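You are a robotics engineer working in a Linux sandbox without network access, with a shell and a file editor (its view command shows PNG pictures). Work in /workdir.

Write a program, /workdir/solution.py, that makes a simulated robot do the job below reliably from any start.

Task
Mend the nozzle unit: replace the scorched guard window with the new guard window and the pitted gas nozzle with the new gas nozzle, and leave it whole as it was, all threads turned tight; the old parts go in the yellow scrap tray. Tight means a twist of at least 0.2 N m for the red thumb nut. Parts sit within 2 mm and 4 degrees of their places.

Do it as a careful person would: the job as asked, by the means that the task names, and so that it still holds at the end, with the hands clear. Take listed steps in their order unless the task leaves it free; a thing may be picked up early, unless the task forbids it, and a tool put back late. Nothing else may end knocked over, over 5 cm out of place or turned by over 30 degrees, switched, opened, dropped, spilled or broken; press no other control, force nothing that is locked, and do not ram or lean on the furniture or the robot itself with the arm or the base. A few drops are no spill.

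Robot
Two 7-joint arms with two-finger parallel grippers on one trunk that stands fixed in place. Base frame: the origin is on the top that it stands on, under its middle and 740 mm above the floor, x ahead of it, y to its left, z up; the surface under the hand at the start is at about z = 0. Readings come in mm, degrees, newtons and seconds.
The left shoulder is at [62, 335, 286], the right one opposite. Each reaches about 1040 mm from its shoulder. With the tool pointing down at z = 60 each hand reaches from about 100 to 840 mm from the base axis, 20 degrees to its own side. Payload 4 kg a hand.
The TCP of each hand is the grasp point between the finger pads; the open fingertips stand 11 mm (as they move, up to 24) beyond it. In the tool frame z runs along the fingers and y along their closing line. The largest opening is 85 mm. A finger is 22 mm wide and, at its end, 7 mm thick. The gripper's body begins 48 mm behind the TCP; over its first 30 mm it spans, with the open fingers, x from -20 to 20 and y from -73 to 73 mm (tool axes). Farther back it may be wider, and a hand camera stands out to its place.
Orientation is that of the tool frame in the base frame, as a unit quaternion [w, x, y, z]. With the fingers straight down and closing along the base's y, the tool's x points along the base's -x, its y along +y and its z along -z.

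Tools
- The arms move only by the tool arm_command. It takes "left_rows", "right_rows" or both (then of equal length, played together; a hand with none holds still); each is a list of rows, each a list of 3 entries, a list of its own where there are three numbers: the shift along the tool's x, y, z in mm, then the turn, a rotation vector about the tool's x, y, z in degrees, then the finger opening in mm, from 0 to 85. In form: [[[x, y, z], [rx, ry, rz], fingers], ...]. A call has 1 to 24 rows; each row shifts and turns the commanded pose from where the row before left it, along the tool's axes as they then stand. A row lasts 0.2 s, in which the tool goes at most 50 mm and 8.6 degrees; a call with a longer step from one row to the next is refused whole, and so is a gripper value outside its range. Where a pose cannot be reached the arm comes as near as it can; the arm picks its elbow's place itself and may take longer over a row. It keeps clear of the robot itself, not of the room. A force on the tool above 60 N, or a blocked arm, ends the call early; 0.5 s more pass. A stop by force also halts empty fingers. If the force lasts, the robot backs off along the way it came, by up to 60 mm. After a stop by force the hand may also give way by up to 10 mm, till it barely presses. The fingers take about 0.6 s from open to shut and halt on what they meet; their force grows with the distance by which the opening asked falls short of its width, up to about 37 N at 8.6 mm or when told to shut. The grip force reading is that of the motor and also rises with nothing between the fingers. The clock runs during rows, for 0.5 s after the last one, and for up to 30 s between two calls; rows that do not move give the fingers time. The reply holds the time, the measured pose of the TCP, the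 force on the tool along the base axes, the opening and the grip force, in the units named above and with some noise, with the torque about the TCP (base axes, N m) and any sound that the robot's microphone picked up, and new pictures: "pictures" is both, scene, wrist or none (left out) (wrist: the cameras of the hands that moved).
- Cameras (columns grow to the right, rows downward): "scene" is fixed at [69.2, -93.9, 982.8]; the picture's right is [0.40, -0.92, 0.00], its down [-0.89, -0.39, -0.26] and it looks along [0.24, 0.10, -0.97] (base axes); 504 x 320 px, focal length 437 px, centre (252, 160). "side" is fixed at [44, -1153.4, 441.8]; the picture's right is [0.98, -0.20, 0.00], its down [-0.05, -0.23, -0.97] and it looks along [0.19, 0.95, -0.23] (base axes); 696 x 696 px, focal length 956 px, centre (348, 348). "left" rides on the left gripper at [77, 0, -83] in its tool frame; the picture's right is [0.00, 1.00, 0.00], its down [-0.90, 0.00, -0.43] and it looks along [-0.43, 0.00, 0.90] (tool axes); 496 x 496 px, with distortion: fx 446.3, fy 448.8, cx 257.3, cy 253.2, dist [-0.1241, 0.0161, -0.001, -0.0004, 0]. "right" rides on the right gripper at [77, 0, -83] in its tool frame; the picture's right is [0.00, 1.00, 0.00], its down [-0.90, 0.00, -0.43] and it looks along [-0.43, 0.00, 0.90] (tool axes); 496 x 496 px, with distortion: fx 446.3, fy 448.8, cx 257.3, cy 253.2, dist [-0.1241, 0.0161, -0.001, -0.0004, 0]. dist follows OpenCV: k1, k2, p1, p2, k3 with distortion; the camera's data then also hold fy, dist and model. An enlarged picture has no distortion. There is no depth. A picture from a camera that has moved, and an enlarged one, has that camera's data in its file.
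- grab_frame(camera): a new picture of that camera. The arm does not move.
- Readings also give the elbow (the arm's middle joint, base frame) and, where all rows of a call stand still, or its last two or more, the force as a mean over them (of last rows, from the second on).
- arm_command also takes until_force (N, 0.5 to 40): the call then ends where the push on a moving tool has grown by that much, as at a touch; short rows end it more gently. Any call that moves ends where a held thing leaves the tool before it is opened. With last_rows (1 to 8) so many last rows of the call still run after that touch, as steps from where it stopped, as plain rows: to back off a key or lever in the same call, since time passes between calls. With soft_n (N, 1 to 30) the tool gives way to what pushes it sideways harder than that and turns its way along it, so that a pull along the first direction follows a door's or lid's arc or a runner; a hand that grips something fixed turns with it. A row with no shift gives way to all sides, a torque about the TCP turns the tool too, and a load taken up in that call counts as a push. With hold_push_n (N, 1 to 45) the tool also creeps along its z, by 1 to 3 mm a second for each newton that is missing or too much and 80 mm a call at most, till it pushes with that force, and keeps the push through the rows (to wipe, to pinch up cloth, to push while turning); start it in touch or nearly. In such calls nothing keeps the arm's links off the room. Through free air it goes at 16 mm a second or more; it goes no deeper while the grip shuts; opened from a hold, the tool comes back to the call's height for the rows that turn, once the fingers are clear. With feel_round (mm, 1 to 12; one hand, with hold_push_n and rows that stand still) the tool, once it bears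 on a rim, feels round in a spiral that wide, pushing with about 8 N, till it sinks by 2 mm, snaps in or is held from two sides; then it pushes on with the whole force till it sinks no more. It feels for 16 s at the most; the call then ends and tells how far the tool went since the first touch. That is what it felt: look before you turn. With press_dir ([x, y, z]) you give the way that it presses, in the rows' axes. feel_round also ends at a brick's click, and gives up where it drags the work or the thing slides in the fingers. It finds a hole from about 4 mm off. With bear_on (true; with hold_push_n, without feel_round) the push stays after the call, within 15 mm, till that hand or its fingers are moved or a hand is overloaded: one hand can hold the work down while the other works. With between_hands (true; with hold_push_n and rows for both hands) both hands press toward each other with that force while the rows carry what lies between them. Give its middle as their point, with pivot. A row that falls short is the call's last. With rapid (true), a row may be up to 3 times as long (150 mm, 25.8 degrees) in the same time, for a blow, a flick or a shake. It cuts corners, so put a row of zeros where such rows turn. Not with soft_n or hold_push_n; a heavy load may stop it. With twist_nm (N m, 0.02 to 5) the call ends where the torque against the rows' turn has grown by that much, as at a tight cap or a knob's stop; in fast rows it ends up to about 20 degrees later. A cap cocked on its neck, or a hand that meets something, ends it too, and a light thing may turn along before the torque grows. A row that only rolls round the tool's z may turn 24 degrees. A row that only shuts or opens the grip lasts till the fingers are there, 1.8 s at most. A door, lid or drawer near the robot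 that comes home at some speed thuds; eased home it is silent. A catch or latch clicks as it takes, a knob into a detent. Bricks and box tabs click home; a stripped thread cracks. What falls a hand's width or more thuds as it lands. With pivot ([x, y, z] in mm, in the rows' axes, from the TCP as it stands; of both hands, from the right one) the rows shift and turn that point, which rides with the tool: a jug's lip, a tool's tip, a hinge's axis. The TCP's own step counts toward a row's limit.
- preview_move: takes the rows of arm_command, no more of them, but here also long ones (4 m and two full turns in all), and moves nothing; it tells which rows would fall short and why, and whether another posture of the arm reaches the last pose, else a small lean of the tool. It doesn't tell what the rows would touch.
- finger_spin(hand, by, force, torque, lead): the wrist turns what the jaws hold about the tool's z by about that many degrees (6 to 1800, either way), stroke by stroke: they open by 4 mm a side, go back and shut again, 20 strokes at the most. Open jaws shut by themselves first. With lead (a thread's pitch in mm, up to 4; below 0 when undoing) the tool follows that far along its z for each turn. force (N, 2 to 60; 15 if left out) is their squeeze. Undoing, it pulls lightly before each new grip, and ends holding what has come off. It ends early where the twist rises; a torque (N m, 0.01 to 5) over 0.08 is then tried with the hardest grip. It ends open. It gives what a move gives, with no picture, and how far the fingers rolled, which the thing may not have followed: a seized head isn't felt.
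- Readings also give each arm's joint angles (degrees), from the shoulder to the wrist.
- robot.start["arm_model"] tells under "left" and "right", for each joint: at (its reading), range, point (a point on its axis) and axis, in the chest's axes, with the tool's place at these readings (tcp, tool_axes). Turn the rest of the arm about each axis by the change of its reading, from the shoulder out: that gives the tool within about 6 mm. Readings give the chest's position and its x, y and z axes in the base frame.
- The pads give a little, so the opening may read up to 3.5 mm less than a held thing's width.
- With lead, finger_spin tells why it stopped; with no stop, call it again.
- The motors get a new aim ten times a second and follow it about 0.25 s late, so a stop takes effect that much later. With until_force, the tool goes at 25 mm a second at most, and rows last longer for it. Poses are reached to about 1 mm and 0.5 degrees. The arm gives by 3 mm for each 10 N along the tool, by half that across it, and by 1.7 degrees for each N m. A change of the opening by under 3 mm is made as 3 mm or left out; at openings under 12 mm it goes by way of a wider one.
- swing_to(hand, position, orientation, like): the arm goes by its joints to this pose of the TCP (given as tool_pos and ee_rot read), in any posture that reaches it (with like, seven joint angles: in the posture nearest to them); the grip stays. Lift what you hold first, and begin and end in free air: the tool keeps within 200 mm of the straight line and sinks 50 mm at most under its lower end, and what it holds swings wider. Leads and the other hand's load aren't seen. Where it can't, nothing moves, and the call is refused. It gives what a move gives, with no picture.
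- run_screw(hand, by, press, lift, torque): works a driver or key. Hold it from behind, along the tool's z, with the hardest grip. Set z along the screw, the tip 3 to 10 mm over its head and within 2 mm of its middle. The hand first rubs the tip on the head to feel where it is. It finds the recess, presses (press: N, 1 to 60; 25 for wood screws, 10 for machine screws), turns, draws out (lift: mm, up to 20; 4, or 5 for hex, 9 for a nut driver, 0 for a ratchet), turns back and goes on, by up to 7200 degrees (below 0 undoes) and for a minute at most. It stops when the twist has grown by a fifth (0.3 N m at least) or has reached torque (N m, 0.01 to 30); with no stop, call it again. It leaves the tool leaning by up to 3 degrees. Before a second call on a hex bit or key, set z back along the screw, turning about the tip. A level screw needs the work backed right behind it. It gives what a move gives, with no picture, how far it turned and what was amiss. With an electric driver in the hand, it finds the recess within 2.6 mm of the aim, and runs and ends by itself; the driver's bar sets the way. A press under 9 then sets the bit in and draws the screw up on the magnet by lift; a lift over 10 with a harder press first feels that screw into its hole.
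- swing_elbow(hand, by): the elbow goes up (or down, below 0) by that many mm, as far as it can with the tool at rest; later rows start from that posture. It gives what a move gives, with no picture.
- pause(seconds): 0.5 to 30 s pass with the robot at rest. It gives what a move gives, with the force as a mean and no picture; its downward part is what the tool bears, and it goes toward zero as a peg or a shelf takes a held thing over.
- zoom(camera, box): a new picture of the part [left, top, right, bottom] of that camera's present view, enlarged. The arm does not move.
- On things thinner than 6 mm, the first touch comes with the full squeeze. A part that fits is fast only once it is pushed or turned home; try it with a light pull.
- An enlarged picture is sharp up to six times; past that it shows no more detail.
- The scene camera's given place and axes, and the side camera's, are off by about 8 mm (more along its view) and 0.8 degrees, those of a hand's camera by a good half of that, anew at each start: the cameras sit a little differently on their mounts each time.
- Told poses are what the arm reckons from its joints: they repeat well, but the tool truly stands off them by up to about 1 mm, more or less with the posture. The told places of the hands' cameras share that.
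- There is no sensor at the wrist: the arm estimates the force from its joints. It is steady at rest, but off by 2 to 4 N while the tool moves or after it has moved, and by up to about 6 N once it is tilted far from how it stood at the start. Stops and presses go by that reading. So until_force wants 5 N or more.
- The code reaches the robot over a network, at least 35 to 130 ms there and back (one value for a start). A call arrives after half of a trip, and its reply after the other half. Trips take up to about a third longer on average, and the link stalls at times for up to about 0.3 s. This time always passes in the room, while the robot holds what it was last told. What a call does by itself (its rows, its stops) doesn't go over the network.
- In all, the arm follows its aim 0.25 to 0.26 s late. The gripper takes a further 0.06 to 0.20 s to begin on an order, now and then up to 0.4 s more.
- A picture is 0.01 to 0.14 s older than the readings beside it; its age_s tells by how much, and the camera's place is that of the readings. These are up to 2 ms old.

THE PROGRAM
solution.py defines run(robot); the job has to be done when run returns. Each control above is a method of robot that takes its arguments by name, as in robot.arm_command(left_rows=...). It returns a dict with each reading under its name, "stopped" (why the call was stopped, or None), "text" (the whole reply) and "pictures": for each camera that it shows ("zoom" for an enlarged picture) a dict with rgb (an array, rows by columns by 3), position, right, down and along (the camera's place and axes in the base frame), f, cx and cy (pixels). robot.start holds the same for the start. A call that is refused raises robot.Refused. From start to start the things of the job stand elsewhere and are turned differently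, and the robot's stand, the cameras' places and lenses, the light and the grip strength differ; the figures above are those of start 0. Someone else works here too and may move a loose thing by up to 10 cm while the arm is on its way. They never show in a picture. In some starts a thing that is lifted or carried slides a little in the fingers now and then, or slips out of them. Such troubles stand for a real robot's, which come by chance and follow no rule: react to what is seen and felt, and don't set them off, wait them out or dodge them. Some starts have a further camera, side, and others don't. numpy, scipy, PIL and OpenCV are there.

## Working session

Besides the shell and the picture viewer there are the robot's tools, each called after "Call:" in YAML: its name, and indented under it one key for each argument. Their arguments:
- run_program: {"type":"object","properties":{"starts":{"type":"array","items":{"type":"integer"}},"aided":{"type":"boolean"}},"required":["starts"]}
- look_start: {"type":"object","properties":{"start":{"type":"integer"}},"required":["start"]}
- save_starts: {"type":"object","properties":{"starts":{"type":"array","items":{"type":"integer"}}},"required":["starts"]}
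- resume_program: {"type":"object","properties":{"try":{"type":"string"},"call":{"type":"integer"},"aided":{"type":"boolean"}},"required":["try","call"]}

Start 0 reads:
t: 0.0
left_tool_pos: [337.3, 165.6, 417.6]
left_ee_rot: [0.001, -0.001, 1.0, 0.0]
left_force: [0.0, 0.0, 0.0]
left_wrist_torque: [0.0, 0.0, 0.0]
left_opening: 85.1
left_finger_force: 0.1
left_joint angles: [20.5, 1.5, -10.3, 84.8, 0.3, 93.6, 149.2]
left_elbow: [70.9, 332.0, 705.8]
right_tool_pos: [432.5, -157.5, 311.5]
right_ee_rot: [0.0, 0.0, 1.0, 0.0]
right_force: [0.0, 0.0, 0.0]
right_wrist_torque: [0.0, 0.0, 0.0]
right_opening: 85.1
right_finger_force: 0.1
right_joint angles: [-7.5, 19.8, -45.1, 87.8, 14.2, 78.3, 141.2]
right_elbow: [195.9, -355.1, 682.9]
chest position: [-0.0, 0.0, 285.7]
chest axes: [[1.0, 0.0004, 0.0], [-0.0004, 1.0, 0.0], [0.0, 0.0, 1.0]]
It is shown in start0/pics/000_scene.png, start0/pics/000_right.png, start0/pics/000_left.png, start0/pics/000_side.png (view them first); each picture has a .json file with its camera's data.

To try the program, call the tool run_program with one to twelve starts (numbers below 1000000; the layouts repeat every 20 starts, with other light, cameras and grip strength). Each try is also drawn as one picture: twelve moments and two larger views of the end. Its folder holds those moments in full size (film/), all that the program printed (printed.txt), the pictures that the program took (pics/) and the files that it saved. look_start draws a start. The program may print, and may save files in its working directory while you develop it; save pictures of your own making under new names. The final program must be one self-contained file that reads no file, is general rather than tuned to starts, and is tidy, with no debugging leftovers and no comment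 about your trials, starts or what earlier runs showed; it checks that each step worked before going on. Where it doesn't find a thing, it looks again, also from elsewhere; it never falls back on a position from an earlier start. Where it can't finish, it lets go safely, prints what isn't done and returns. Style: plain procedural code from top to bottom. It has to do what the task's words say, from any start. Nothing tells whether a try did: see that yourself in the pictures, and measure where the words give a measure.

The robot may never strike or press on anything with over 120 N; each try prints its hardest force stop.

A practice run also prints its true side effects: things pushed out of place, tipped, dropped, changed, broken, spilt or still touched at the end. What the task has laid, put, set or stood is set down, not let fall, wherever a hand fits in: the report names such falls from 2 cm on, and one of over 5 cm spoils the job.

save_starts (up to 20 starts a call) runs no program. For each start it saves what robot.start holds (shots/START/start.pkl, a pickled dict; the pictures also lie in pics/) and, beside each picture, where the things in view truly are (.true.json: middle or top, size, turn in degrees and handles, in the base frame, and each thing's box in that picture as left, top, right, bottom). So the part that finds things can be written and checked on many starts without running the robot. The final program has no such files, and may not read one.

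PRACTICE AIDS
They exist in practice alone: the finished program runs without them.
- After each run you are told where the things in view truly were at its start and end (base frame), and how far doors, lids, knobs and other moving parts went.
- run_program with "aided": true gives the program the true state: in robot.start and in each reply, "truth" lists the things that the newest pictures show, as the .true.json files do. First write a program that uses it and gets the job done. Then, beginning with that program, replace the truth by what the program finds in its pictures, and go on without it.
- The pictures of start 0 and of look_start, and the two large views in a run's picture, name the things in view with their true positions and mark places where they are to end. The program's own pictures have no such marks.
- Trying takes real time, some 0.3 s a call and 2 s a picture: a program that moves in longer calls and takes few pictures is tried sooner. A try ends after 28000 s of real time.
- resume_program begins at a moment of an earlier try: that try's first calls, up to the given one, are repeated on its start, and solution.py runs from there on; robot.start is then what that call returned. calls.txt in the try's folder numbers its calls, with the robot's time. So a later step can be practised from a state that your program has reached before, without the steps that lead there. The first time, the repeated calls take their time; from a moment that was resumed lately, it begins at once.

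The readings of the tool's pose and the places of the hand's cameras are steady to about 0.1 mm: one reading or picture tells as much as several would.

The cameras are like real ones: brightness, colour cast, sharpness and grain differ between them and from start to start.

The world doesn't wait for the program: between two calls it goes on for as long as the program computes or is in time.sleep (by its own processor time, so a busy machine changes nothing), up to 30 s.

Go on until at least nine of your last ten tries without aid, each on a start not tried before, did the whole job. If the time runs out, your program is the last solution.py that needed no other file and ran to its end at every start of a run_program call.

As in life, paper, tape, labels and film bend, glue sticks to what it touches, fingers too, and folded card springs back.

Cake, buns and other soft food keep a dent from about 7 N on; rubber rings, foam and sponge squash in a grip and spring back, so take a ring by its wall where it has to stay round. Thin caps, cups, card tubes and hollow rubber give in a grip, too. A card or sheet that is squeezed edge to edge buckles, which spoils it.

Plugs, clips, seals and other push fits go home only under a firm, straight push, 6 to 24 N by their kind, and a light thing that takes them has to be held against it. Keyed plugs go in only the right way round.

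```bash
cd /workdir; ls -laR . | head -50; cat start0/pics/*.json; nproc; free -g; python3 -V
```

```text
.:
total 16
drwxr-xr-x  4 agent agent 4096 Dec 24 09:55 .
drwxr-xr-x 22 root  root  4096 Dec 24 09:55 ..
drwxr-xr-x  2 agent agent 4096 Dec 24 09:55 pics
drwxr-xr-x  3 agent agent 4096 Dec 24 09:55 start0

./pics:
total 8
drwxr-xr-x 2 agent agent 4096 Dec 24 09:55 .
drwxr-xr-x 4 agent agent 4096 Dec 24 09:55 ..

./start0:
total 12
drwxr-xr-x 3 agent agent 4096 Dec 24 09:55 .
drwxr-xr-x 4 agent agent 4096 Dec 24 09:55 ..
drwxr-xr-x 2 agent agent 4096 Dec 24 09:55 pics

./start0/pics:
total 1544
drwxr-xr-x 2 agent agent   4096 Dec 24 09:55 .
drwxr-xr-x 3 agent agent   4096 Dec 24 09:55 ..
-rw-r--r-- 1 agent agent    270 Jan  1  1970 000_left.json
-rw-r--r-- 1 agent agent 352011 Jan  1  1970 000_left.png
-rw-r--r-- 1 agent agent    274 Jan  1  1970 000_right.json
-rw-r--r-- 1 agent agent 307564 Jan  1  1970 000_right.png
-rw-r--r-- 1 agent agent    193 Jan  1  1970 000_scene.json
-rw-r--r-- 1 agent agent 267767 Jan  1  1970 000_scene.png
-rw-r--r-- 1 agent agent    196 Jan  1  1970 000_side.json
-rw-r--r-- 1 agent agent 620502 Jan  1  1970 000_side.png
{"position": [260.4, 165.0, 501.1], "right": [-0.0025, 1.0, -0.0013], "down": [0.9016, 0.0028, 0.4327], "along": [0.4327, -0.0, -0.9016], "f": 446.3, "cx": 257.3, "cy": 253.2, "fy": 448.8, "dist": [-0.1241, 0.0161, -0.001, -0.0004, 0], "model": "radial", "age_s": 0.027}{"position": [355.2, -158.0, 394.7], "right": [-0.0011, 1.0, -0.0011], "down": [0.9026, 0.0014, 0.4306], "along": [0.4306, -0.0005, -0.9026], "f": 446.3, "cx": 257.3, "cy": 253.2, "fy": 448.8, "dist": [-0.1241, 0.0161, -0.001, -0.0004, 0], "model": "radial", "age_s": 0.041}{"position": [69.2, -93.9, 982.8], "right": [0.3989, -0.917, 0.0], "down": [-0.8852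, -0.3851, -0.2609], "along": [0.2392, 0.1041, -0.9654], "f": 436.8, "cx": 252.0, "cy": 160.0, "age_s": 0.038}{"position": [44.0, -1153.4, 441.8], "right": [0.9804, -0.1972, 0.0], "down": [-0.0461, -0.2294, -0.9722], "along": [0.1917, 0.9532, -0.2339], "f": 956.1, "cx": 348.0, "cy": 348.0, "age_s": 0.047}2
               total        used        free      shared  buff/cache   available
Mem:               3           0           3           0           0           3
Swap:              0           0           0
Python 3.13.15
```

View /workdir/start0/pics/000_scene.png

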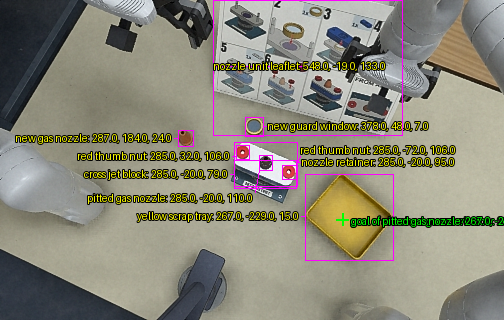

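View /workdir/start0/pics/000_right.png

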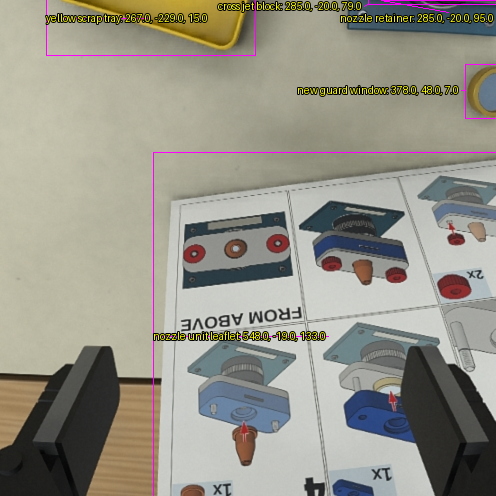

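View /workdir/start0/pics/000_left.png

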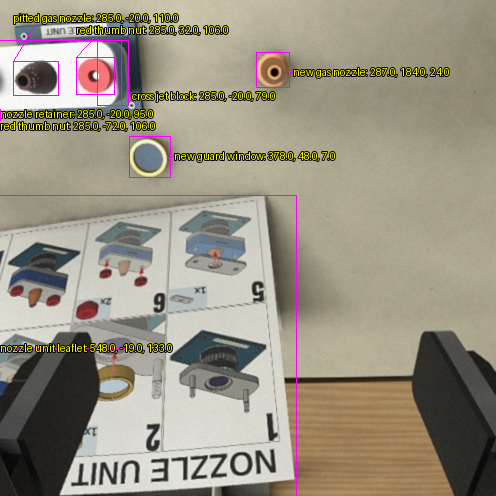

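View /workdir/start0/pics/000_side.png

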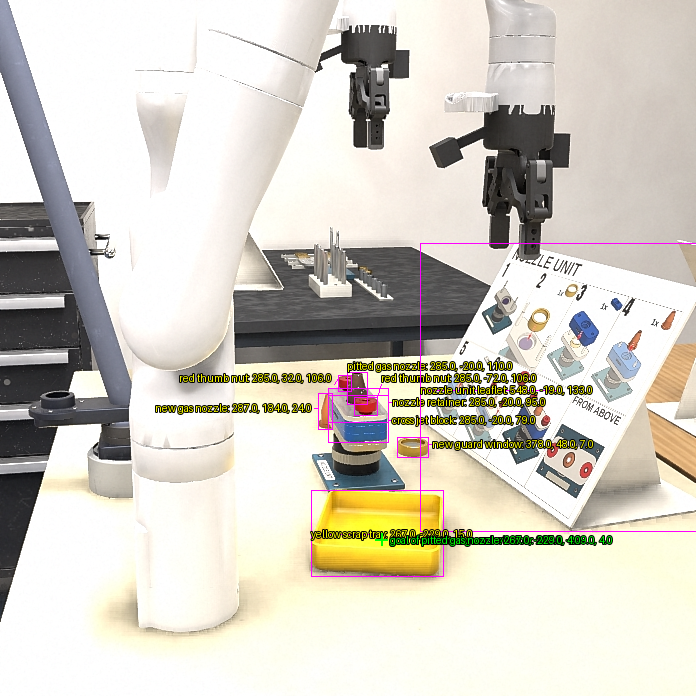

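Call:
save_starts:
  starts: [0,1,2,3,4,5,6,7,8,9,10,11,12,13,14,15,16,17,18,19]

```text
shots/0: start.pkl, pics/000_scene.true.json, pics/000_right.true.json, pics/000_left.true.json, pics/000_side.true.json
shots/1: start.pkl, pics/000_scene.true.json, pics/000_right.true.json, pics/000_left.true.json, pics/000_side.true.json
shots/2: start.pkl, pics/000_scene.true.json, pics/000_right.true.json, pics/000_left.true.json, pics/000_side.true.json
shots/3: start.pkl, pics/000_scene.true.json, pics/000_right.true.json, pics/000_left.true.json, pics/000_side.true.json
shots/4: start.pkl, pics/000_scene.true.json, pics/000_right.true.json, pics/000_left.true.json, pics/000_side.true.json
shots/5: start.pkl, pics/000_scene.true.json, pics/000_right.true.json, pics/000_left.true.json, pics/000_side.true.json
shots/6: start.pkl, pics/000_scene.true.json, pics/000_right.true.json, pics/000_left.true.json, pics/000_side.true.json
shots/7: start.pkl, pics/000_scene.true.json, pics/000_right.true.json, pics/000_left.true.json, pics/000_side.true.json
shots/8: start.pkl, pics/000_scene.true.json, pics/000_right.true.json, pics/000_left.true.json, pics/000_side.true.json
shots/9: start.pkl, pics/000_scene.true.json, pics/000_right.true.json, pics/000_left.true.json, pics/000_side.true.json
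shots/10: start.pkl, pics/000_scene.true.json, pics/000_right.true.json, pics/000_left.true.json, pics/000_side.true.json
shots/11: start.pkl, pics/000_scene.true.json, pics/000_right.true.json, pics/000_left.true.json, pics/000_side.true.json
shots/12: start.pkl, pics/000_scene.true.json, pics/000_right.true.json, pics/000_left.true.json, pics/000_side.true.json
shots/13: start.pkl, pics/000_scene.true.json, pics/000_right.true.json, pics/000_left.true.json, pics/000_side.true.json
shots/14: start.pkl, pics/000_scene.true.json, pics/000_right.true.json, pics/000_left.true.json, pics/000_side.true.json
shots/15: start.pkl, pics/000_scene.true.json, pics/000_right.true.json, pics/000_left.true.json, pics/000_side.true.json
shots/16: start.pkl, pics/000_scene.true.json, pics/000_right.true.json, pics/000_left.true.json, pics/000_side.true.json
shots/17: start.pkl, pics/000_scene.true.json, pics/000_right.true.json, pics/000_left.true.json, pics/000_side.true.json
shots/18: start.pkl, pics/000_scene.true.json, pics/000_right.true.json, pics/000_left.true.json, pics/000_side.true.json
shots/19: start.pkl, pics/000_scene.true.json, pics/000_right.true.json, pics/000_left.true.json, pics/000_side.true.json
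```

```bash
cd /workdir; ls shots/0 shots/0/pics; cat shots/0/pics/000_scene.true.json; echo; python3 -c "
import pickle
s=pickle.load(open('shots/0/start.pkl','rb'))
for k,v in s.items():
    if k=='pictures':
        for c,p in v.items(): print(c,{a:(b if a!='rgb' else b.shape) for a,b in p.items()})
    else: print(k,':',v)
"
```

```text
shots/0:
pics
start.pkl

shots/0/pics:
000_left.json
000_left.png
000_left.true.json
000_right.json
000_right.png
000_right.true.json
000_scene.json
000_scene.png
000_scene.true.json
000_side.json
000_side.png
000_side.true.json
{"time_s": 0.0, "things": [{"name": "new guard window", "centre": [378.0, 48.0, 7.0], "size": [42.0, 42.0, 14.0], "yaw": -26.0, "tilt": 0, "foot_top_z": [0.0, 14.0], "box": [245, 117, 263, 136]}, {"name": "cross jet block", "centre": [285.0, -20.0, 79.0], "size": [132.0, 54.0, 26.0], "yaw": -90.0, "tilt": 0, "foot_top_z": [66.0, 92.0], "box": [234, 160, 296, 188]}, {"name": "new gas nozzle", "centre": [287.0, 184.0, 24.0], "size": [34.0, 34.0, 48.0], "yaw": -98.0, "tilt": 0, "foot_top_z": [0.0, 48.0], "box": [178, 130, 193, 146]}, {"name": "nozzle retainer", "centre": [285.0, -20.0, 95.0], "size": [132.0, 54.0, 6.0], "yaw": -90.0, "tilt": 0, "foot_top_z": [92.0, 98.0], "box": [234, 142, 297, 186]}, {"name": "red thumb nut", "centre": [285.0, 32.0, 106.0], "size": [27.0, 27.0, 16.0], "yaw": -90.0, "tilt": 0, "foot_top_z": [98.0, 114.0], "box": [236, 145, 249, 159]}, {"name": "red thumb nut", "centre": [285.0, -72.0, 106.0], "size": [27.0, 27.0, 16.0], "yaw": -90.0, "tilt": 0, "foot_top_z": [98.0, 114.0], "box": [282, 165, 296, 179]}, {"name": "pitted gas nozzle", "centre": [285.0, -20.0, 110.0], "size": [34.0, 34.0, 48.0], "yaw": -90.0, "tilt": 0, "foot_top_z": [86.0, 134.0], "box": [259, 155, 272, 170]}, {"name":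 "yellow scrap tray", "top": [267.0, -229.0, 4.0], "size": [144.0, 124.0], "yaw": -108.0}, {"name": "nozzle unit leaflet", "centre": [548.0, -19.0, 133.0], "size": [420.0, 193.0, 265.0], "yaw": -82.0, "tilt": 0, "foot_top_z": [0.0, 265.0], "box": [213, 0, 402, 135]}, {"name": "yellow scrap tray", "centre": [267.0, -229.0, 15.0], "size": [150.0, 130.0, 30.0], "yaw": -108.0, "tilt": 0, "foot_top_z": [0.0, 30.0], "box": [305, 174, 393, 260]}]}
stopped : None
text : t: 0.0
left_tool_pos: [337.3, 165.6, 417.6]
left_ee_rot: [0.001, -0.001, 1.0, 0.0]
left_force: [0.0, 0.0, 0.0]
left_wrist_torque: [0.0, 0.0, 0.0]
left_opening: 85.1
left_finger_force: 0.1
left_joint angles: [20.5, 1.5, -10.3, 84.8, 0.3, 93.6, 149.2]
left_elbow: [70.9, 332.0, 705.8]
right_tool_pos: [432.5, -157.5, 311.5]
right_ee_rot: [0.0, 0.0, 1.0, 0.0]
right_force: [0.0, 0.0, 0.0]
right_wrist_torque: [0.0, 0.0, 0.0]
right_opening: 85.1
right_finger_force: 0.1
right_joint angles: [-7.5, 19.8, -45.1, 87.8, 14.2, 78.3, 141.2]
right_elbow: [195.9, -355.1, 682.9]
chest position: [-0.0, 0.0, 285.7]
chest axes: [[1.0, 0.0004, 0.0], [-0.0004, 1.0, 0.0], [0.0, 0.0, 1.0]]
t : 0.0
left_tool_pos : [337.3, 165.6, 417.6]
left_ee_rot : [0.001, -0.001, 1.0, 0.0]
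left_force : [0.0, 0.0, 0.0]
left_wrist_torque : [0.0, 0.0, 0.0]
left_opening : 85.1
left_finger_force : 0.1
left_joint angles : [20.5, 1.5, -10.3, 84.8, 0.3, 93.6, 149.2]
left_elbow : [70.9, 332.0, 705.8]
right_tool_pos : [432.5, -157.5, 311.5]
right_ee_rot : [0.0, 0.0, 1.0, 0.0]
right_force : [0.0, 0.0, 0.0]
right_wrist_torque : [0.0, 0.0, 0.0]
right_opening : 85.1
right_finger_force : 0.1
right_joint angles : [-7.5, 19.8, -45.1, 87.8, 14.2, 78.3, 141.2]
right_elbow : [195.9, -355.1, 682.9]
chest position : [-0.0, 0.0, 285.7]
chest axes : [[1.0, 0.0004, 0.0], [-0.0004, 1.0, 0.0], [0.0, 0.0, 1.0]]
scene {'position': array([ 69.2, -93.9, 982.8]), 'right': array([ 0.3989, -0.917 ,  0.    ]), 'down': array([-0.8852, -0.3851, -0.2609]), 'along': array([ 0.2392,  0.1041, -0.9654]), 'f': 436.8, 'cx': 252.0, 'cy': 160.0, 'age_s': 0.038, 'rgb': (320, 504, 3)}
right {'position': array([ 355.2, -158. ,  394.7]), 'right': array([-0.0011,  1.    , -0.0011]), 'down': array([0.9026, 0.0014, 0.4306]), 'along': array([ 4.306e-01, -5.000e-04, -9.026e-01]), 'f': 446.3, 'cx': 257.3, 'cy': 253.2, 'fy': 448.8, 'dist': array([-0.1241,  0.0161, -0.001 , -0.0004,  0.    ]), 'model': 'radial', 'age_s': 0.041, 'rgb': (496, 496, 3)}
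left {'position': array([260.4, 165. , 501.1]), 'right': array([-0.0025,  1.    , -0.0013]), 'down': array([0.9016, 0.0028, 0.4327]), 'along': array([ 0.4327, -0.    , -0.9016]), 'f': 446.3, 'cx': 257.3, 'cy': 253.2, 'fy': 448.8, 'dist': array([-0.1241,  0.0161, -0.001 , -0.0004,  0.    ]), 'model': 'radial', 'age_s': 0.027, 'rgb': (496, 496, 3)}
side {'position': array([   44. , -1153.4,   441.8]), 'right': array([ 0.9804, -0.1972,  0.    ]), 'down': array([-0.0461, -0.2294, -0.9722]), 'along': array([ 0.1917,  0.9532, -0.2339]), 'f': 956.1, 'cx': 348.0, 'cy': 348.0, 'age_s': 0.047, 'rgb': (696, 696, 3)}
arm_model : {'left': {'at': [20.5, 1.46, -10.3, 84.81, 0.3, 93.64, 149.16], 'range': [[-175.0, 175.0], [-126.0, 126.0], [-175.0, 175.0], [2.0, 145.0], [-175.0, 175.0], [-117.0, 117.0], [-175.0, 175.0]], 'point': [[60.0, 330.0, -128.3], [61.9, 335.0, 0.0], [69.1, 339.1, 210.3], [70.9, 331.8, 420.7], [246.3, 219.9, 434.4], [337.0, 165.7, 441.3], [337.3, 165.4, 273.9]], 'axis': [[0.0, 0.0, -1.0], [0.3502, 0.9367, 0.0], [0.0238, -0.0089, 0.9997], [0.5119, 0.859, -0.0045], [0.8574, -0.5105, 0.0656], [0.5116, 0.8592, 0.0007], [0.0021, -0.0005, -1.0]], 'slides': [False, False, False, False, False, False, False], 'tcp': [337.6, 165.4, 131.8], 'tool_axes': [[-1.0, -0.0012, -0.0021], [-0.0012, 1.0, -0.0005], [0.0021, -0.0005, -1.0]]}, 'right': {'at': [-7.51, 19.8, -45.06, 87.82, 14.18, 78.29, 141.24], 'range': [[-175.0, 175.0], [-126.0, 126.0], [-175.0, 175.0], [2.0, 145.0], [-175.0, 175.0], [-117.0, 117.0], [-175.0, 175.0]], 'point': [[60.0, -330.0, -128.3], [59.3, -335.3, 0.0], [129.1, -351.0, 198.0], [196.1, -355.3, 397.5], [351.7, -222.5, 356.6], [432.5, -157.5, 335.1], [432.3, -157.4, 167.6]], 'axis': [[0.0, 0.0, 1.0], [0.1307, 0.9914, 0.0], [-0.3358, 0.0443, -0.9409], [-0.568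, 0.7874, 0.2397], [-0.7637, -0.6127, 0.2032], [-0.6258, 0.78, -0.0001], [0.0001, 0.0003, 1.0]], 'slides': [False, False, False, False, False, False, False], 'tcp': [432.3, -157.4, 25.6], 'tool_axes': [[-1.0, 0.0004, 0.0001], [0.0004, 1.0, -0.0003], [-0.0001, -0.0003, -1.0]]}}
```

```bash
cd /workdir; mkdir -p dev; cat > dev/summ.py <<'E'
import pickle,json,glob,numpy as np
for i in range(20):
    s=pickle.load(open(f'shots/{i}/start.pkl','rb'))
    print('---',i,list(s['pictures']),s['left_tool_pos'],s['left_ee_rot'],s['right_tool_pos'],s['right_ee_rot'],s['chest position'])
    print('   sh',s['arm_model']['left']['point'][1],'scene',s['pictures']['scene']['position'],s['pictures']['scene']['along'],s['pictures']['scene']['f'],s['pictures']['scene']['rgb'].shape,s['pictures']['left']['f'],s['pictures']['left']['rgb'].shape)
    seen=set()
    for f in sorted(glob.glob(f'shots/{i}/pics/*.true.json')):
        for t in json.load(open(f))['things']:
            if 'centre' not in t: continue
            k=(t['name'],tuple(t['centre']))
            if k in seen: continue
            seen.add(k)
    T={}
    for f in sorted(glob.glob(f'shots/{i}/pics/*.true.json')):
        for t in json.load(open(f))['things']:
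            if 'centre' in t: T[(t['name'],tuple(t['centre']))]=t
    for k in sorted(T): print('     ',k,T[k]['size'],T[k]['yaw'])
E
python3 dev/summ.py
```

```text
--- 0 ['scene', 'right', 'left', 'side'] [337.3, 165.6, 417.6] [0.001, -0.001, 1.0, 0.0] [432.5, -157.5, 311.5] [0.0, 0.0, 1.0, 0.0] [-0.0, 0.0, 285.7]
   sh [61.9, 335.0, 0.0] scene [ 69.2 -93.9 982.8] [ 0.2392  0.1041 -0.9654] 436.8 (320, 504, 3) 446.3 (496, 496, 3)
      ('cross jet block', (285.0, -20.0, 79.0)) [132.0, 54.0, 26.0] -90.0
      ('new gas nozzle', (287.0, 184.0, 24.0)) [34.0, 34.0, 48.0] -98.0
      ('new guard window', (378.0, 48.0, 7.0)) [42.0, 42.0, 14.0] -26.0
      ('nozzle retainer', (285.0, -20.0, 95.0)) [132.0, 54.0, 6.0] -90.0
      ('nozzle unit leaflet', (548.0, -19.0, 133.0)) [420.0, 193.0, 265.0] -82.0
      ('pitted gas nozzle', (285.0, -20.0, 110.0)) [34.0, 34.0, 48.0] -90.0
      ('red thumb nut', (285.0, -72.0, 106.0)) [27.0, 27.0, 16.0] -90.0
      ('red thumb nut', (285.0, 32.0, 106.0)) [27.0, 27.0, 16.0] -90.0
      ('yellow scrap tray', (267.0, -229.0, 15.0)) [150.0, 130.0, 30.0] -108.0
--- 1 ['scene', 'right', 'left', 'side'] [455.8, 296.2, 348.1] [0.0, 0.0, 1.0, 0.0] [359.9, -108.4, 373.2] [0.001, 0.0, 1.0, -0.001] [-0.1, 0.1, 285.8]
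   sh [56.4, 333.9, 0.0] scene [  -2.    88.  1007.5] [ 0.3098 -0.0058 -0.9508] 438.2 (320, 504, 3) 446.3 (496, 496, 3)
      ('cross jet block', (335.0, 30.0, 79.0)) [132.0, 54.0, 26.0] -90.0
      ('new gas nozzle', (306.0, 146.0, 24.0)) [34.0, 34.0, 48.0] 169.0
      ('new guard window', (420.0, 124.0, 7.0)) [42.0, 42.0, 14.0] -139.0
      ('nozzle retainer', (335.0, 30.0, 95.0)) [132.0, 54.0, 6.0] -90.0
      ('nozzle unit leaflet', (597.0, -28.0, 133.0)) [420.0, 193.0, 265.0] -91.0
      ('pitted gas nozzle', (335.0, 30.0, 110.0)) [34.0, 34.0, 48.0] -90.0
      ('red thumb nut', (335.0, -22.0, 106.0)) [27.0, 27.0, 16.0] -90.0
      ('red thumb nut', (335.0, 82.0, 106.0)) [27.0, 27.0, 16.0] -90.0
      ('yellow scrap tray', (372.0, -204.0, 15.0)) [150.0, 130.0, 30.0] -110.0
--- 2 ['scene', 'right', 'left', 'side'] [443.4, 120.8, 312.5] [0.0, 0.0, 1.0, 0.0] [420.8, -185.7, 353.2] [0.0, -0.001, 1.0, 0.0] [0.1, 0.0, 285.8]
   sh [60.1, 335.4, 0.0] scene [ -97.2 -239.7 1011.1] [ 0.2859  0.3173 -0.9042] 426.8 (320, 504, 3) 446.3 (496, 496, 3)
      ('cross jet block', (235.0, -70.0, 79.0)) [132.0, 54.0, 26.0] -90.0
      ('new gas nozzle', (302.0, 103.0, 24.0)) [34.0, 34.0, 48.0] -161.0
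      ('new guard window', (153.0, 266.0, 7.0)) [42.0, 42.0, 14.0] -1.0
      ('nozzle retainer', (235.0, -70.0, 95.0)) [132.0, 54.0, 6.0] -90.0
      ('nozzle unit leaflet', (481.0, -92.0, 133.0)) [420.0, 193.0, 265.0] -93.0
      ('pitted gas nozzle', (235.0, -70.0, 110.0)) [34.0, 34.0, 48.0] -90.0
      ('red thumb nut', (235.0, -122.0, 106.0)) [27.0, 27.0, 16.0] -90.0
      ('red thumb nut', (235.0, -18.0, 106.0)) [27.0, 27.0, 16.0] -90.0
      ('yellow scrap tray', (258.0, -288.0, 15.0)) [150.0, 130.0, 30.0] -101.0
--- 3 ['scene', 'right', 'left', 'side'] [428.1, 168.2, 360.0] [0.001, 0.0, 1.0, -0.001] [435.6, -146.3, 347.6] [0.0, 0.0, 1.0, 0.0] [0.3, 0.0, 285.9]
   sh [58.4, 335.1, 0.0] scene [ 651.8 -322.3  923. ] [-0.1269  0.4114 -0.9026] 398.0 (320, 504, 3) 446.3 (496, 496, 3)
      ('cross jet block', (470.0, -15.0, 79.0)) [132.0, 54.0, 26.0] 0.0
      ('new gas nozzle', (514.0, 63.0, 24.0)) [34.0, 34.0, 48.0] 122.0
      ('new guard window', (586.0, 18.0, 7.0)) [42.0, 42.0, 14.0] -5.0
      ('nozzle retainer', (470.0, -15.0, 95.0)) [132.0, 54.0, 6.0] 0.0
      ('nozzle unit leaflet', (527.0, 208.0, 133.0)) [420.0, 193.0, 265.0] 2.0
      ('pitted gas nozzle', (470.0, -15.0, 110.0)) [34.0, 34.0, 48.0] 0.0
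      ('red thumb nut', (418.0, -15.0, 106.0)) [27.0, 27.0, 16.0] 0.0
      ('red thumb nut', (522.0, -15.0, 106.0)) [27.0, 27.0, 16.0] 0.0
--- 4 ['scene', 'right', 'left', 'side'] [410.6, 206.8, 359.3] [0.001, 0.0, 1.0, 0.0] [406.4, -215.2, 380.2] [0.001, 0.0, 1.0, 0.0] [0.1, -0.2, 285.8]
   sh [59.8, 335.4, 0.0] scene [  16.3 -197.1 1031.2] [ 0.2461  0.2799 -0.9279] 396.0 (320, 504, 3) 446.3 (496, 496, 3)
      ('cross jet block', (335.0, -20.0, 79.0)) [132.0, 54.0, 26.0] -90.0
      ('new gas nozzle', (150.0, 144.0, 24.0)) [34.0, 34.0, 48.0] 16.0
      ('new guard window', (345.0, 113.0, 7.0)) [42.0, 42.0, 14.0] -11.0
      ('nozzle retainer', (335.0, -20.0, 95.0)) [132.0, 54.0, 6.0] -90.0
      ('nozzle unit leaflet', (610.0, -67.0, 133.0)) [420.0, 193.0, 265.0] -98.0
      ('pitted gas nozzle', (335.0, -20.0, 110.0)) [34.0, 34.0, 48.0] -90.0
      ('red thumb nut', (335.0, -72.0, 106.0)) [27.0, 27.0, 16.0] -90.0
      ('red thumb nut', (335.0, 32.0, 106.0)) [27.0, 27.0, 16.0] -90.0
      ('yellow scrap tray', (298.0, -289.0, 15.0)) [150.0, 130.0, 30.0] -83.0
--- 5 ['scene', 'right', 'left', 'side'] [357.9, 288.0, 380.6] [0.0, 0.0, 1.0, 0.001] [367.1, -80.1, 355.3] [0.0, -0.001, 1.0, 0.0] [-0.1, 0.1, 285.9]
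   sh [65.2, 328.6, 0.0] scene [-36.6 -94.4 968. ] [ 0.3146  0.2438 -0.9174] 366.4 (320, 504, 3) 446.3 (496, 496, 3)
      ('cross jet block', (285.0, 30.0, 79.0)) [132.0, 54.0, 26.0] -90.0
      ('new gas nozzle', (291.0, 226.0, 24.0)) [34.0, 34.0, 48.0] -91.0
      ('new guard window', (335.0, 150.0, 7.0)) [42.0, 42.0, 14.0] 33.0
      ('nozzle retainer', (285.0, 30.0, 95.0)) [132.0, 54.0, 6.0] -90.0
      ('nozzle unit leaflet', (541.0, 145.0, 133.0)) [420.0, 193.0, 265.0] -92.0
      ('pitted gas nozzle', (285.0, 30.0, 110.0)) [34.0, 34.0, 48.0] -90.0
      ('red thumb nut', (285.0, -22.0, 106.0)) [27.0, 27.0, 16.0] -90.0
      ('red thumb nut', (285.0, 82.0, 106.0)) [27.0, 27.0, 16.0] -90.0
      ('yellow scrap tray', (157.0, -138.0, 15.0)) [150.0, 130.0, 30.0] -96.0
--- 6 ['scene', 'right', 'left', 'side'] [453.0, 77.1, 400.7] [0.0, 0.0, 1.0, 0.0] [450.3, -304.3, 339.7] [0.0, 0.0, 1.0, 0.001] [-0.0, -0.1, 285.7]
   sh [62.2, 334.9, 0.0] scene [  4.7 -46.2 979.6] [ 0.3053 -0.0245 -0.952 ] 372.5 (320, 504, 3) 446.3 (496, 496, 3)
      ('cross jet block', (335.0, -70.0, 79.0)) [132.0, 54.0, 26.0] -90.0
      ('new gas nozzle', (343.0, 127.0, 24.0)) [34.0, 34.0, 48.0] -34.0
      ('new guard window', (256.0, 34.0, 7.0)) [42.0, 42.0, 14.0] -14.0
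      ('nozzle retainer', (335.0, -70.0, 95.0)) [132.0, 54.0, 6.0] -90.0
      ('nozzle unit leaflet', (628.0, -173.0, 133.0)) [420.0, 193.0, 265.0] -92.0
      ('pitted gas nozzle', (335.0, -70.0, 110.0)) [34.0, 34.0, 48.0] -90.0
      ('red thumb nut', (335.0, -122.0, 106.0)) [27.0, 27.0, 16.0] -90.0
      ('red thumb nut', (335.0, -18.0, 106.0)) [27.0, 27.0, 16.0] -90.0
      ('yellow scrap tray', (316.0, -293.0, 15.0)) [150.0, 130.0, 30.0] -94.0
--- 7 ['scene', 'right', 'left', 'side'] [327.0, 186.9, 386.4] [0.001, -0.001, 1.0, 0.0] [341.9, -156.1, 413.7] [0.001, 0.0, 1.0, -0.001] [0.0, 0.1, 285.7]
   sh [62.2, 334.9, 0.0] scene [ -94.7  -55.9 1062.8] [ 0.3015  0.0443 -0.9524] 439.6 (320, 504, 3) 446.3 (496, 496, 3)
      ('cross jet block', (185.0, 30.0, 79.0)) [132.0, 54.0, 26.0] -90.0
      ('new gas nozzle', (177.0, 260.0, 24.0)) [34.0, 34.0, 48.0] -86.0
      ('new guard window', (191.0, -124.0, 7.0)) [42.0, 42.0, 14.0] 13.0
      ('nozzle retainer', (185.0, 30.0, 95.0)) [132.0, 54.0, 6.0] -90.0
      ('nozzle unit leaflet', (396.0, 117.0, 133.0)) [420.0, 193.0, 265.0] -75.0
      ('pitted gas nozzle', (185.0, 30.0, 110.0)) [34.0, 34.0, 48.0] -90.0
      ('red thumb nut', (185.0, -22.0, 106.0)) [27.0, 27.0, 16.0] -90.0
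      ('red thumb nut', (185.0, 82.0, 106.0)) [27.0, 27.0, 16.0] -90.0
      ('yellow scrap tray', (252.0, -277.0, 15.0)) [150.0, 130.0, 30.0] -57.0
--- 8 ['scene', 'right', 'left', 'side'] [342.8, 156.8, 403.8] [0.0, 0.002, 1.0, -0.001] [430.4, -161.9, 328.4] [0.0, 0.0, 1.0, 0.0] [-0.1, -0.1, 285.7]
   sh [61.3, 335.2, 0.0] scene [  76.2  -49.6 1077.7] [ 0.2336  0.0252 -0.972 ] 439.6 (320, 504, 3) 446.3 (496, 496, 3)
      ('cross jet block', (335.0, -20.0, 79.0)) [132.0, 54.0, 26.0] -90.0
      ('new gas nozzle', (421.0, 190.0, 24.0)) [34.0, 34.0, 48.0] -23.0
      ('new guard window', (430.0, 274.0, 7.0)) [42.0, 42.0, 14.0] 99.0
      ('nozzle retainer', (335.0, -20.0, 95.0)) [132.0, 54.0, 6.0] -90.0
      ('nozzle unit leaflet', (599.0, -123.0, 133.0)) [420.0, 193.0, 265.0] -88.0
      ('pitted gas nozzle', (335.0, -20.0, 110.0)) [34.0, 34.0, 48.0] -90.0
      ('red thumb nut', (335.0, -72.0, 106.0)) [27.0, 27.0, 16.0] -90.0
      ('red thumb nut', (335.0, 32.0, 106.0)) [27.0, 27.0, 16.0] -90.0
      ('yellow scrap tray', (380.0, -331.0, 15.0)) [150.0, 130.0, 30.0] -72.0
--- 9 ['scene', 'right', 'left', 'side'] [448.4, 448.1, 323.5] [0.0, 0.0, 1.0, 0.001] [375.9, -2.7, 395.3] [0.0, 0.0, 1.0, 0.0] [-0.1, 0.1, 285.8]
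   sh [62.7, 334.7, 0.0] scene [ 104.5  -38.7 1076.3] [ 0.1543  0.2457 -0.957 ] 326.9 (320, 504, 3) 446.3 (496, 496, 3)
      ('cross jet block', (285.0, 130.0, 79.0)) [132.0, 54.0, 26.0] -90.0
      ('new gas nozzle', (207.0, 133.0, 24.0)) [34.0, 34.0, 48.0] 128.0
      ('new guard window', (386.0, 108.0, 7.0)) [42.0, 42.0, 14.0] 110.0
      ('nozzle retainer', (285.0, 130.0, 95.0)) [132.0, 54.0, 6.0] -90.0
      ('nozzle unit leaflet', (550.0, 196.0, 133.0)) [420.0, 193.0, 265.0] -91.0
      ('pitted gas nozzle', (285.0, 130.0, 110.0)) [34.0, 34.0, 48.0] -90.0
      ('red thumb nut', (285.0, 78.0, 106.0)) [27.0, 27.0, 16.0] -90.0
      ('red thumb nut', (285.0, 182.0, 106.0)) [27.0, 27.0, 16.0] -90.0
--- 10 ['scene', 'right', 'left', 'side'] [406.6, 214.2, 346.8] [0.0, 0.001, 1.0, 0.0] [358.7, -115.4, 364.0] [0.001, 0.0, 1.0, -0.001] [0.0, -0.1, 285.6]
   sh [59.7, 335.4, 0.0] scene [ 182.5   21.9 1063.4] [ 0.1182 -0.0114 -0.9929] 439.6 (320, 504, 3) 446.3 (496, 496, 3)
      ('cross jet block', (335.0, -20.0, 79.0)) [132.0, 54.0, 26.0] -90.0
      ('new gas nozzle', (266.0, 267.0, 24.0)) [34.0, 34.0, 48.0] 83.0
      ('new guard window', (346.0, 202.0, 7.0)) [42.0, 42.0, 14.0] 69.0
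      ('nozzle retainer', (335.0, -20.0, 95.0)) [132.0, 54.0, 6.0] -90.0
      ('nozzle unit leaflet', (569.0, -115.0, 133.0)) [420.0, 193.0, 265.0] -104.0
      ('pitted gas nozzle', (335.0, -20.0, 110.0)) [34.0, 34.0, 48.0] -90.0
      ('red thumb nut', (335.0, -72.0, 106.0)) [27.0, 27.0, 16.0] -90.0
      ('red thumb nut', (335.0, 32.0, 106.0)) [27.0, 27.0, 16.0] -90.0
      ('yellow scrap tray', (289.0, -261.0, 15.0)) [150.0, 130.0, 30.0] -102.0
--- 11 ['scene', 'right', 'left', 'side'] [347.8, 142.8, 383.6] [0.0, 0.0, 1.0, 0.0] [437.0, -143.6, 350.9] [0.0, 0.001, 1.0, 0.0] [-0.0, -0.1, 285.6]
   sh [61.1, 335.3, 0.0] scene [ 34.7  -2.3 981.4] [ 0.262  -0.0366 -0.9644] 395.0 (320, 504, 3) 446.3 (496, 496, 3)
      ('cross jet block', (335.0, -20.0, 79.0)) [132.0, 54.0, 26.0] -90.0
      ('new gas nozzle', (278.0, 182.0, 24.0)) [34.0, 34.0, 48.0] 93.0
      ('new guard window', (340.0, 134.0, 7.0)) [42.0, 42.0, 14.0] -92.0
      ('nozzle retainer', (335.0, -20.0, 95.0)) [132.0, 54.0, 6.0] -90.0
      ('nozzle unit leaflet', (535.0, -113.0, 133.0)) [420.0, 193.0, 265.0] -93.0
      ('pitted gas nozzle', (335.0, -20.0, 110.0)) [34.0, 34.0, 48.0] -90.0
      ('red thumb nut', (335.0, -72.0, 106.0)) [27.0, 27.0, 16.0] -90.0
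      ('red thumb nut', (335.0, 32.0, 106.0)) [27.0, 27.0, 16.0] -90.0
      ('yellow scrap tray', (216.0, -263.0, 15.0)) [150.0, 130.0, 30.0] -112.0
--- 12 ['scene', 'right', 'left', 'side'] [429.7, 162.8, 356.4] [0.0, 0.0, 1.0, 0.0] [355.8, -121.6, 386.6] [0.0, 0.0, 1.0, 0.0] [0.1, 0.0, 286.0]
   sh [59.0, 335.3, 0.0] scene [  -5.8 -117.   988.9] [ 0.3008  0.1912 -0.9343] 387.2 (320, 504, 3) 446.3 (496, 496, 3)
      ('cross jet block', (335.0, -20.0, 79.0)) [132.0, 54.0, 26.0] -90.0
      ('new gas nozzle', (267.0, 271.0, 24.0)) [34.0, 34.0, 48.0] 33.0
      ('new guard window', (304.0, 87.0, 7.0)) [42.0, 42.0, 14.0] 147.0
      ('nozzle retainer', (335.0, -20.0, 95.0)) [132.0, 54.0, 6.0] -90.0
      ('nozzle unit leaflet', (593.0, -17.0, 133.0)) [420.0, 193.0, 265.0] -82.0
      ('pitted gas nozzle', (335.0, -20.0, 110.0)) [34.0, 34.0, 48.0] -90.0
      ('red thumb nut', (335.0, -72.0, 106.0)) [27.0, 27.0, 16.0] -90.0
      ('red thumb nut', (335.0, 32.0, 106.0)) [27.0, 27.0, 16.0] -90.0
      ('yellow scrap tray', (237.0, -243.0, 15.0)) [150.0, 130.0, 30.0] -61.0
--- 13 ['scene', 'right', 'left', 'side'] [338.1, 165.6, 415.8] [0.002, 0.0, 1.0, -0.001] [355.7, -122.4, 366.1] [0.0, 0.0, 1.0, 0.0] [-0.1, 0.0, 285.8]
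   sh [61.5, 335.2, 0.0] scene [-65.3 160.8 998.7] [ 0.3327 -0.1252 -0.9347] 414.5 (320, 504, 3) 446.3 (496, 496, 3)
      ('cross jet block', (335.0, -20.0, 79.0)) [132.0, 54.0, 26.0] -90.0
      ('new gas nozzle', (176.0, 5.0, 24.0)) [34.0, 34.0, 48.0] 25.0
      ('new guard window', (373.0, 220.0, 7.0)) [42.0, 42.0, 14.0] -35.0
      ('nozzle retainer', (335.0, -20.0, 95.0)) [132.0, 54.0, 6.0] -90.0
      ('nozzle unit leaflet', (564.0, -130.0, 133.0)) [420.0, 193.0, 265.0] -91.0
      ('pitted gas nozzle', (335.0, -20.0, 110.0)) [34.0, 34.0, 48.0] -90.0
      ('red thumb nut', (335.0, -72.0, 106.0)) [27.0, 27.0, 16.0] -90.0
      ('red thumb nut', (335.0, 32.0, 106.0)) [27.0, 27.0, 16.0] -90.0
      ('yellow scrap tray', (311.0, -257.0, 15.0)) [150.0, 130.0, 30.0] -78.0
--- 14 ['scene', 'right', 'left', 'side'] [358.9, 109.7, 409.2] [0.0, -0.001, 1.0, -0.001] [342.2, -155.8, 408.8] [0.0, -0.001, 1.0, 0.0] [0.1, 0.1, 285.8]
   sh [63.0, 334.4, 0.0] scene [  74.1  -66.3 1154. ] [ 0.0822  0.0341 -0.996 ] 439.6 (320, 504, 3) 446.3 (496, 496, 3)
      ('cross jet block', (285.0, -20.0, 79.0)) [132.0, 54.0, 26.0] -90.0
      ('new gas nozzle', (161.0, -17.0, 24.0)) [34.0, 34.0, 48.0] -37.0
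      ('new guard window', (263.0, 293.0, 7.0)) [42.0, 42.0, 14.0] -178.0
      ('nozzle retainer', (285.0, -20.0, 95.0)) [132.0, 54.0, 6.0] -90.0
      ('nozzle unit leaflet', (489.0, 86.0, 133.0)) [420.0, 193.0, 265.0] -72.0
      ('pitted gas nozzle', (285.0, -20.0, 110.0)) [34.0, 34.0, 48.0] -90.0
      ('red thumb nut', (285.0, -72.0, 106.0)) [27.0, 27.0, 16.0] -90.0
      ('red thumb nut', (285.0, 32.0, 106.0)) [27.0, 27.0, 16.0] -90.0
      ('yellow scrap tray', (421.0, -304.0, 15.0)) [150.0, 130.0, 30.0] -127.0
--- 15 ['scene', 'right', 'left', 'side'] [328.3, 183.5, 418.2] [0.0, -0.001, 1.0, 0.0] [447.2, -107.8, 311.7] [0.0, -0.002, 1.0, -0.001] [0.0, -0.0, 286.0]
   sh [62.6, 334.7, 0.0] scene [ 107.7 -113.3 1003.6] [ 0.2186  0.1617 -0.9623] 439.6 (320, 504, 3) 446.3 (496, 496, 3)
      ('cross jet block', (285.0, 30.0, 79.0)) [132.0, 54.0, 26.0] -90.0
      ('new gas nozzle', (222.0, 164.0, 24.0)) [34.0, 34.0, 48.0] 85.0
      ('new guard window', (334.0, 212.0, 7.0)) [42.0, 42.0, 14.0] 12.0
      ('nozzle retainer', (285.0, 30.0, 95.0)) [132.0, 54.0, 6.0] -90.0
      ('nozzle unit leaflet', (544.0, -51.0, 133.0)) [420.0, 193.0, 265.0] -80.0
      ('pitted gas nozzle', (285.0, 30.0, 110.0)) [34.0, 34.0, 48.0] -90.0
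      ('red thumb nut', (285.0, -22.0, 106.0)) [27.0, 27.0, 16.0] -90.0
      ('red thumb nut', (285.0, 82.0, 106.0)) [27.0, 27.0, 16.0] -90.0
      ('yellow scrap tray', (283.0, -185.0, 15.0)) [150.0, 130.0, 30.0] -76.0
--- 16 ['scene', 'right', 'left', 'side'] [537.0, -84.4, 289.4] [0.0, -0.001, 1.0, -0.001] [380.4, -495.8, 372.6] [0.0, 0.0, 1.0, 0.0] [-0.0, -0.0, 285.9]
   sh [63.3, 334.2, 0.0] scene [ -79.9 -120.5 1035. ] [ 0.2104  0.0107 -0.9776] 439.6 (320, 504, 3) 446.3 (496, 496, 3)
      ('bracket leaflet', (841.0, -120.0, 133.0)) [420.0, 193.0, 265.0] 90.0
      ('cross jet block', (235.0, -120.0, 79.0)) [132.0, 54.0, 26.0] -90.0
      ('new gas nozzle', (130.0, 112.0, 24.0)) [34.0, 34.0, 48.0] 63.0
      ('new guard window', (120.0, -1.0, 7.0)) [42.0, 42.0, 14.0] -2.0
      ('nozzle retainer', (235.0, -120.0, 95.0)) [132.0, 54.0, 6.0] -90.0
      ('nozzle unit leaflet', (430.0, -103.0, 133.0)) [420.0, 193.0, 265.0] -86.0
      ('pitted gas nozzle', (235.0, -120.0, 110.0)) [34.0, 34.0, 48.0] -90.0
      ('red thumb nut', (235.0, -172.0, 106.0)) [27.0, 27.0, 16.0] -90.0
      ('red thumb nut', (235.0, -68.0, 106.0)) [27.0, 27.0, 16.0] -90.0
      ('yellow scrap tray', (215.0, -416.0, 15.0)) [150.0, 130.0, 30.0] -76.0
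--- 17 ['scene', 'right', 'left', 'side'] [434.0, 153.3, 311.8] [0.0, 0.0, 1.0, 0.0] [426.3, -173.3, 327.4] [0.0, 0.001, 1.0, 0.0] [-0.1, -0.0, 285.7]
   sh [59.9, 335.4, 0.0] scene [  47.6  -58.8 1011.4] [ 0.225   0.0214 -0.9741] 422.8 (320, 504, 3) 446.3 (496, 496, 3)
      ('cross jet block', (335.0, -20.0, 79.0)) [132.0, 54.0, 26.0] -90.0
      ('new gas nozzle', (243.0, -40.0, 24.0)) [34.0, 34.0, 48.0] 138.0
      ('new guard window', (335.0, 212.0, 7.0)) [42.0, 42.0, 14.0] -83.0
      ('nozzle retainer', (335.0, -20.0, 95.0)) [132.0, 54.0, 6.0] -90.0
      ('nozzle unit leaflet', (565.0, -78.0, 133.0)) [420.0, 193.0, 265.0] -85.0
      ('pitted gas nozzle', (335.0, -20.0, 110.0)) [34.0, 34.0, 48.0] -90.0
      ('red thumb nut', (335.0, -72.0, 106.0)) [27.0, 27.0, 16.0] -90.0
      ('red thumb nut', (335.0, 32.0, 106.0)) [27.0, 27.0, 16.0] -90.0
      ('yellow scrap tray', (221.0, -286.0, 15.0)) [150.0, 130.0, 30.0] -71.0
--- 18 ['scene', 'right', 'left', 'side'] [390.3, 243.8, 352.9] [0.001, -0.001, 1.0, 0.0] [352.8, -129.4, 416.2] [-0.003, 0.0, 1.0, 0.001] [0.1, -0.2, 285.9]
   sh [64.2, 326.7, 0.0] scene [-33.7 -86.7 983.4] [ 0.4005  0.1013 -0.9107] 439.6 (320, 504, 3) 446.3 (496, 496, 3)
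      ('cross jet block', (335.0, -20.0, 79.0)) [132.0, 54.0, 26.0] -90.0
      ('new gas nozzle', (308.0, 253.0, 24.0)) [34.0, 34.0, 48.0] 2.0
      ('new guard window', (457.0, 127.0, 7.0)) [42.0, 42.0, 14.0] -74.0
      ('nozzle retainer', (335.0, -20.0, 95.0)) [132.0, 54.0, 6.0] -90.0
      ('nozzle unit leaflet', (552.0, -143.0, 133.0)) [420.0, 193.0, 265.0] -84.0
      ('pitted gas nozzle', (335.0, -20.0, 110.0)) [34.0, 34.0, 48.0] -90.0
      ('red thumb nut', (335.0, -72.0, 106.0)) [27.0, 27.0, 16.0] -90.0
      ('red thumb nut', (335.0, 32.0, 106.0)) [27.0, 27.0, 16.0] -90.0
      ('yellow scrap tray', (308.0, -188.0, 15.0)) [150.0, 130.0, 30.0] 88.0
--- 19 ['scene', 'right', 'left', 'side'] [368.7, 74.4, 387.8] [0.0, 0.0, 1.0, 0.0] [366.9, -276.4, 369.4] [0.0, 0.0, 1.0, 0.0] [-0.0, -0.1, 285.8]
   sh [62.2, 334.9, 0.0] scene [ -53.7 -209.7 1021.8] [ 0.3191  0.0872 -0.9437] 399.7 (320, 504, 3) 446.3 (496, 496, 3)
      ('cross jet block', (285.0, -20.0, 79.0)) [132.0, 54.0, 26.0] -90.0
      ('new gas nozzle', (358.0, 70.0, 24.0)) [34.0, 34.0, 48.0] 73.0
      ('new guard window', (166.0, -6.0, 7.0)) [42.0, 42.0, 14.0] -96.0
      ('nozzle retainer', (285.0, -20.0, 95.0)) [132.0, 54.0, 6.0] -90.0
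      ('nozzle unit leaflet', (551.0, 12.0, 133.0)) [420.0, 193.0, 265.0] -81.0
      ('pitted gas nozzle', (285.0, -20.0, 110.0)) [34.0, 34.0, 48.0] -90.0
      ('red thumb nut', (285.0, -72.0, 106.0)) [27.0, 27.0, 16.0] -90.0
      ('red thumb nut', (285.0, 32.0, 106.0)) [27.0, 27.0, 16.0] -90.0
      ('yellow scrap tray', (217.0, -331.0, 15.0)) [150.0, 130.0, 30.0] -119.0
```

```bash
cd /workdir; python3 -c "
import pickle,numpy as np
from PIL import Image
for part in range(2):
    W=Image.new('RGB',(504*3,320*4))
    for j in range(10):
        i=part*10+j
        s=pickle.load(open(f'shots/{i}/start.pkl','rb'))
        im=Image.fromarray(s['pictures']['scene']['rgb'])
        W.paste(im,((j%3)*504,(j//3)*320))
    W.save(f'dev/scenes{part}.png')
"
```

```text
(no output)
```

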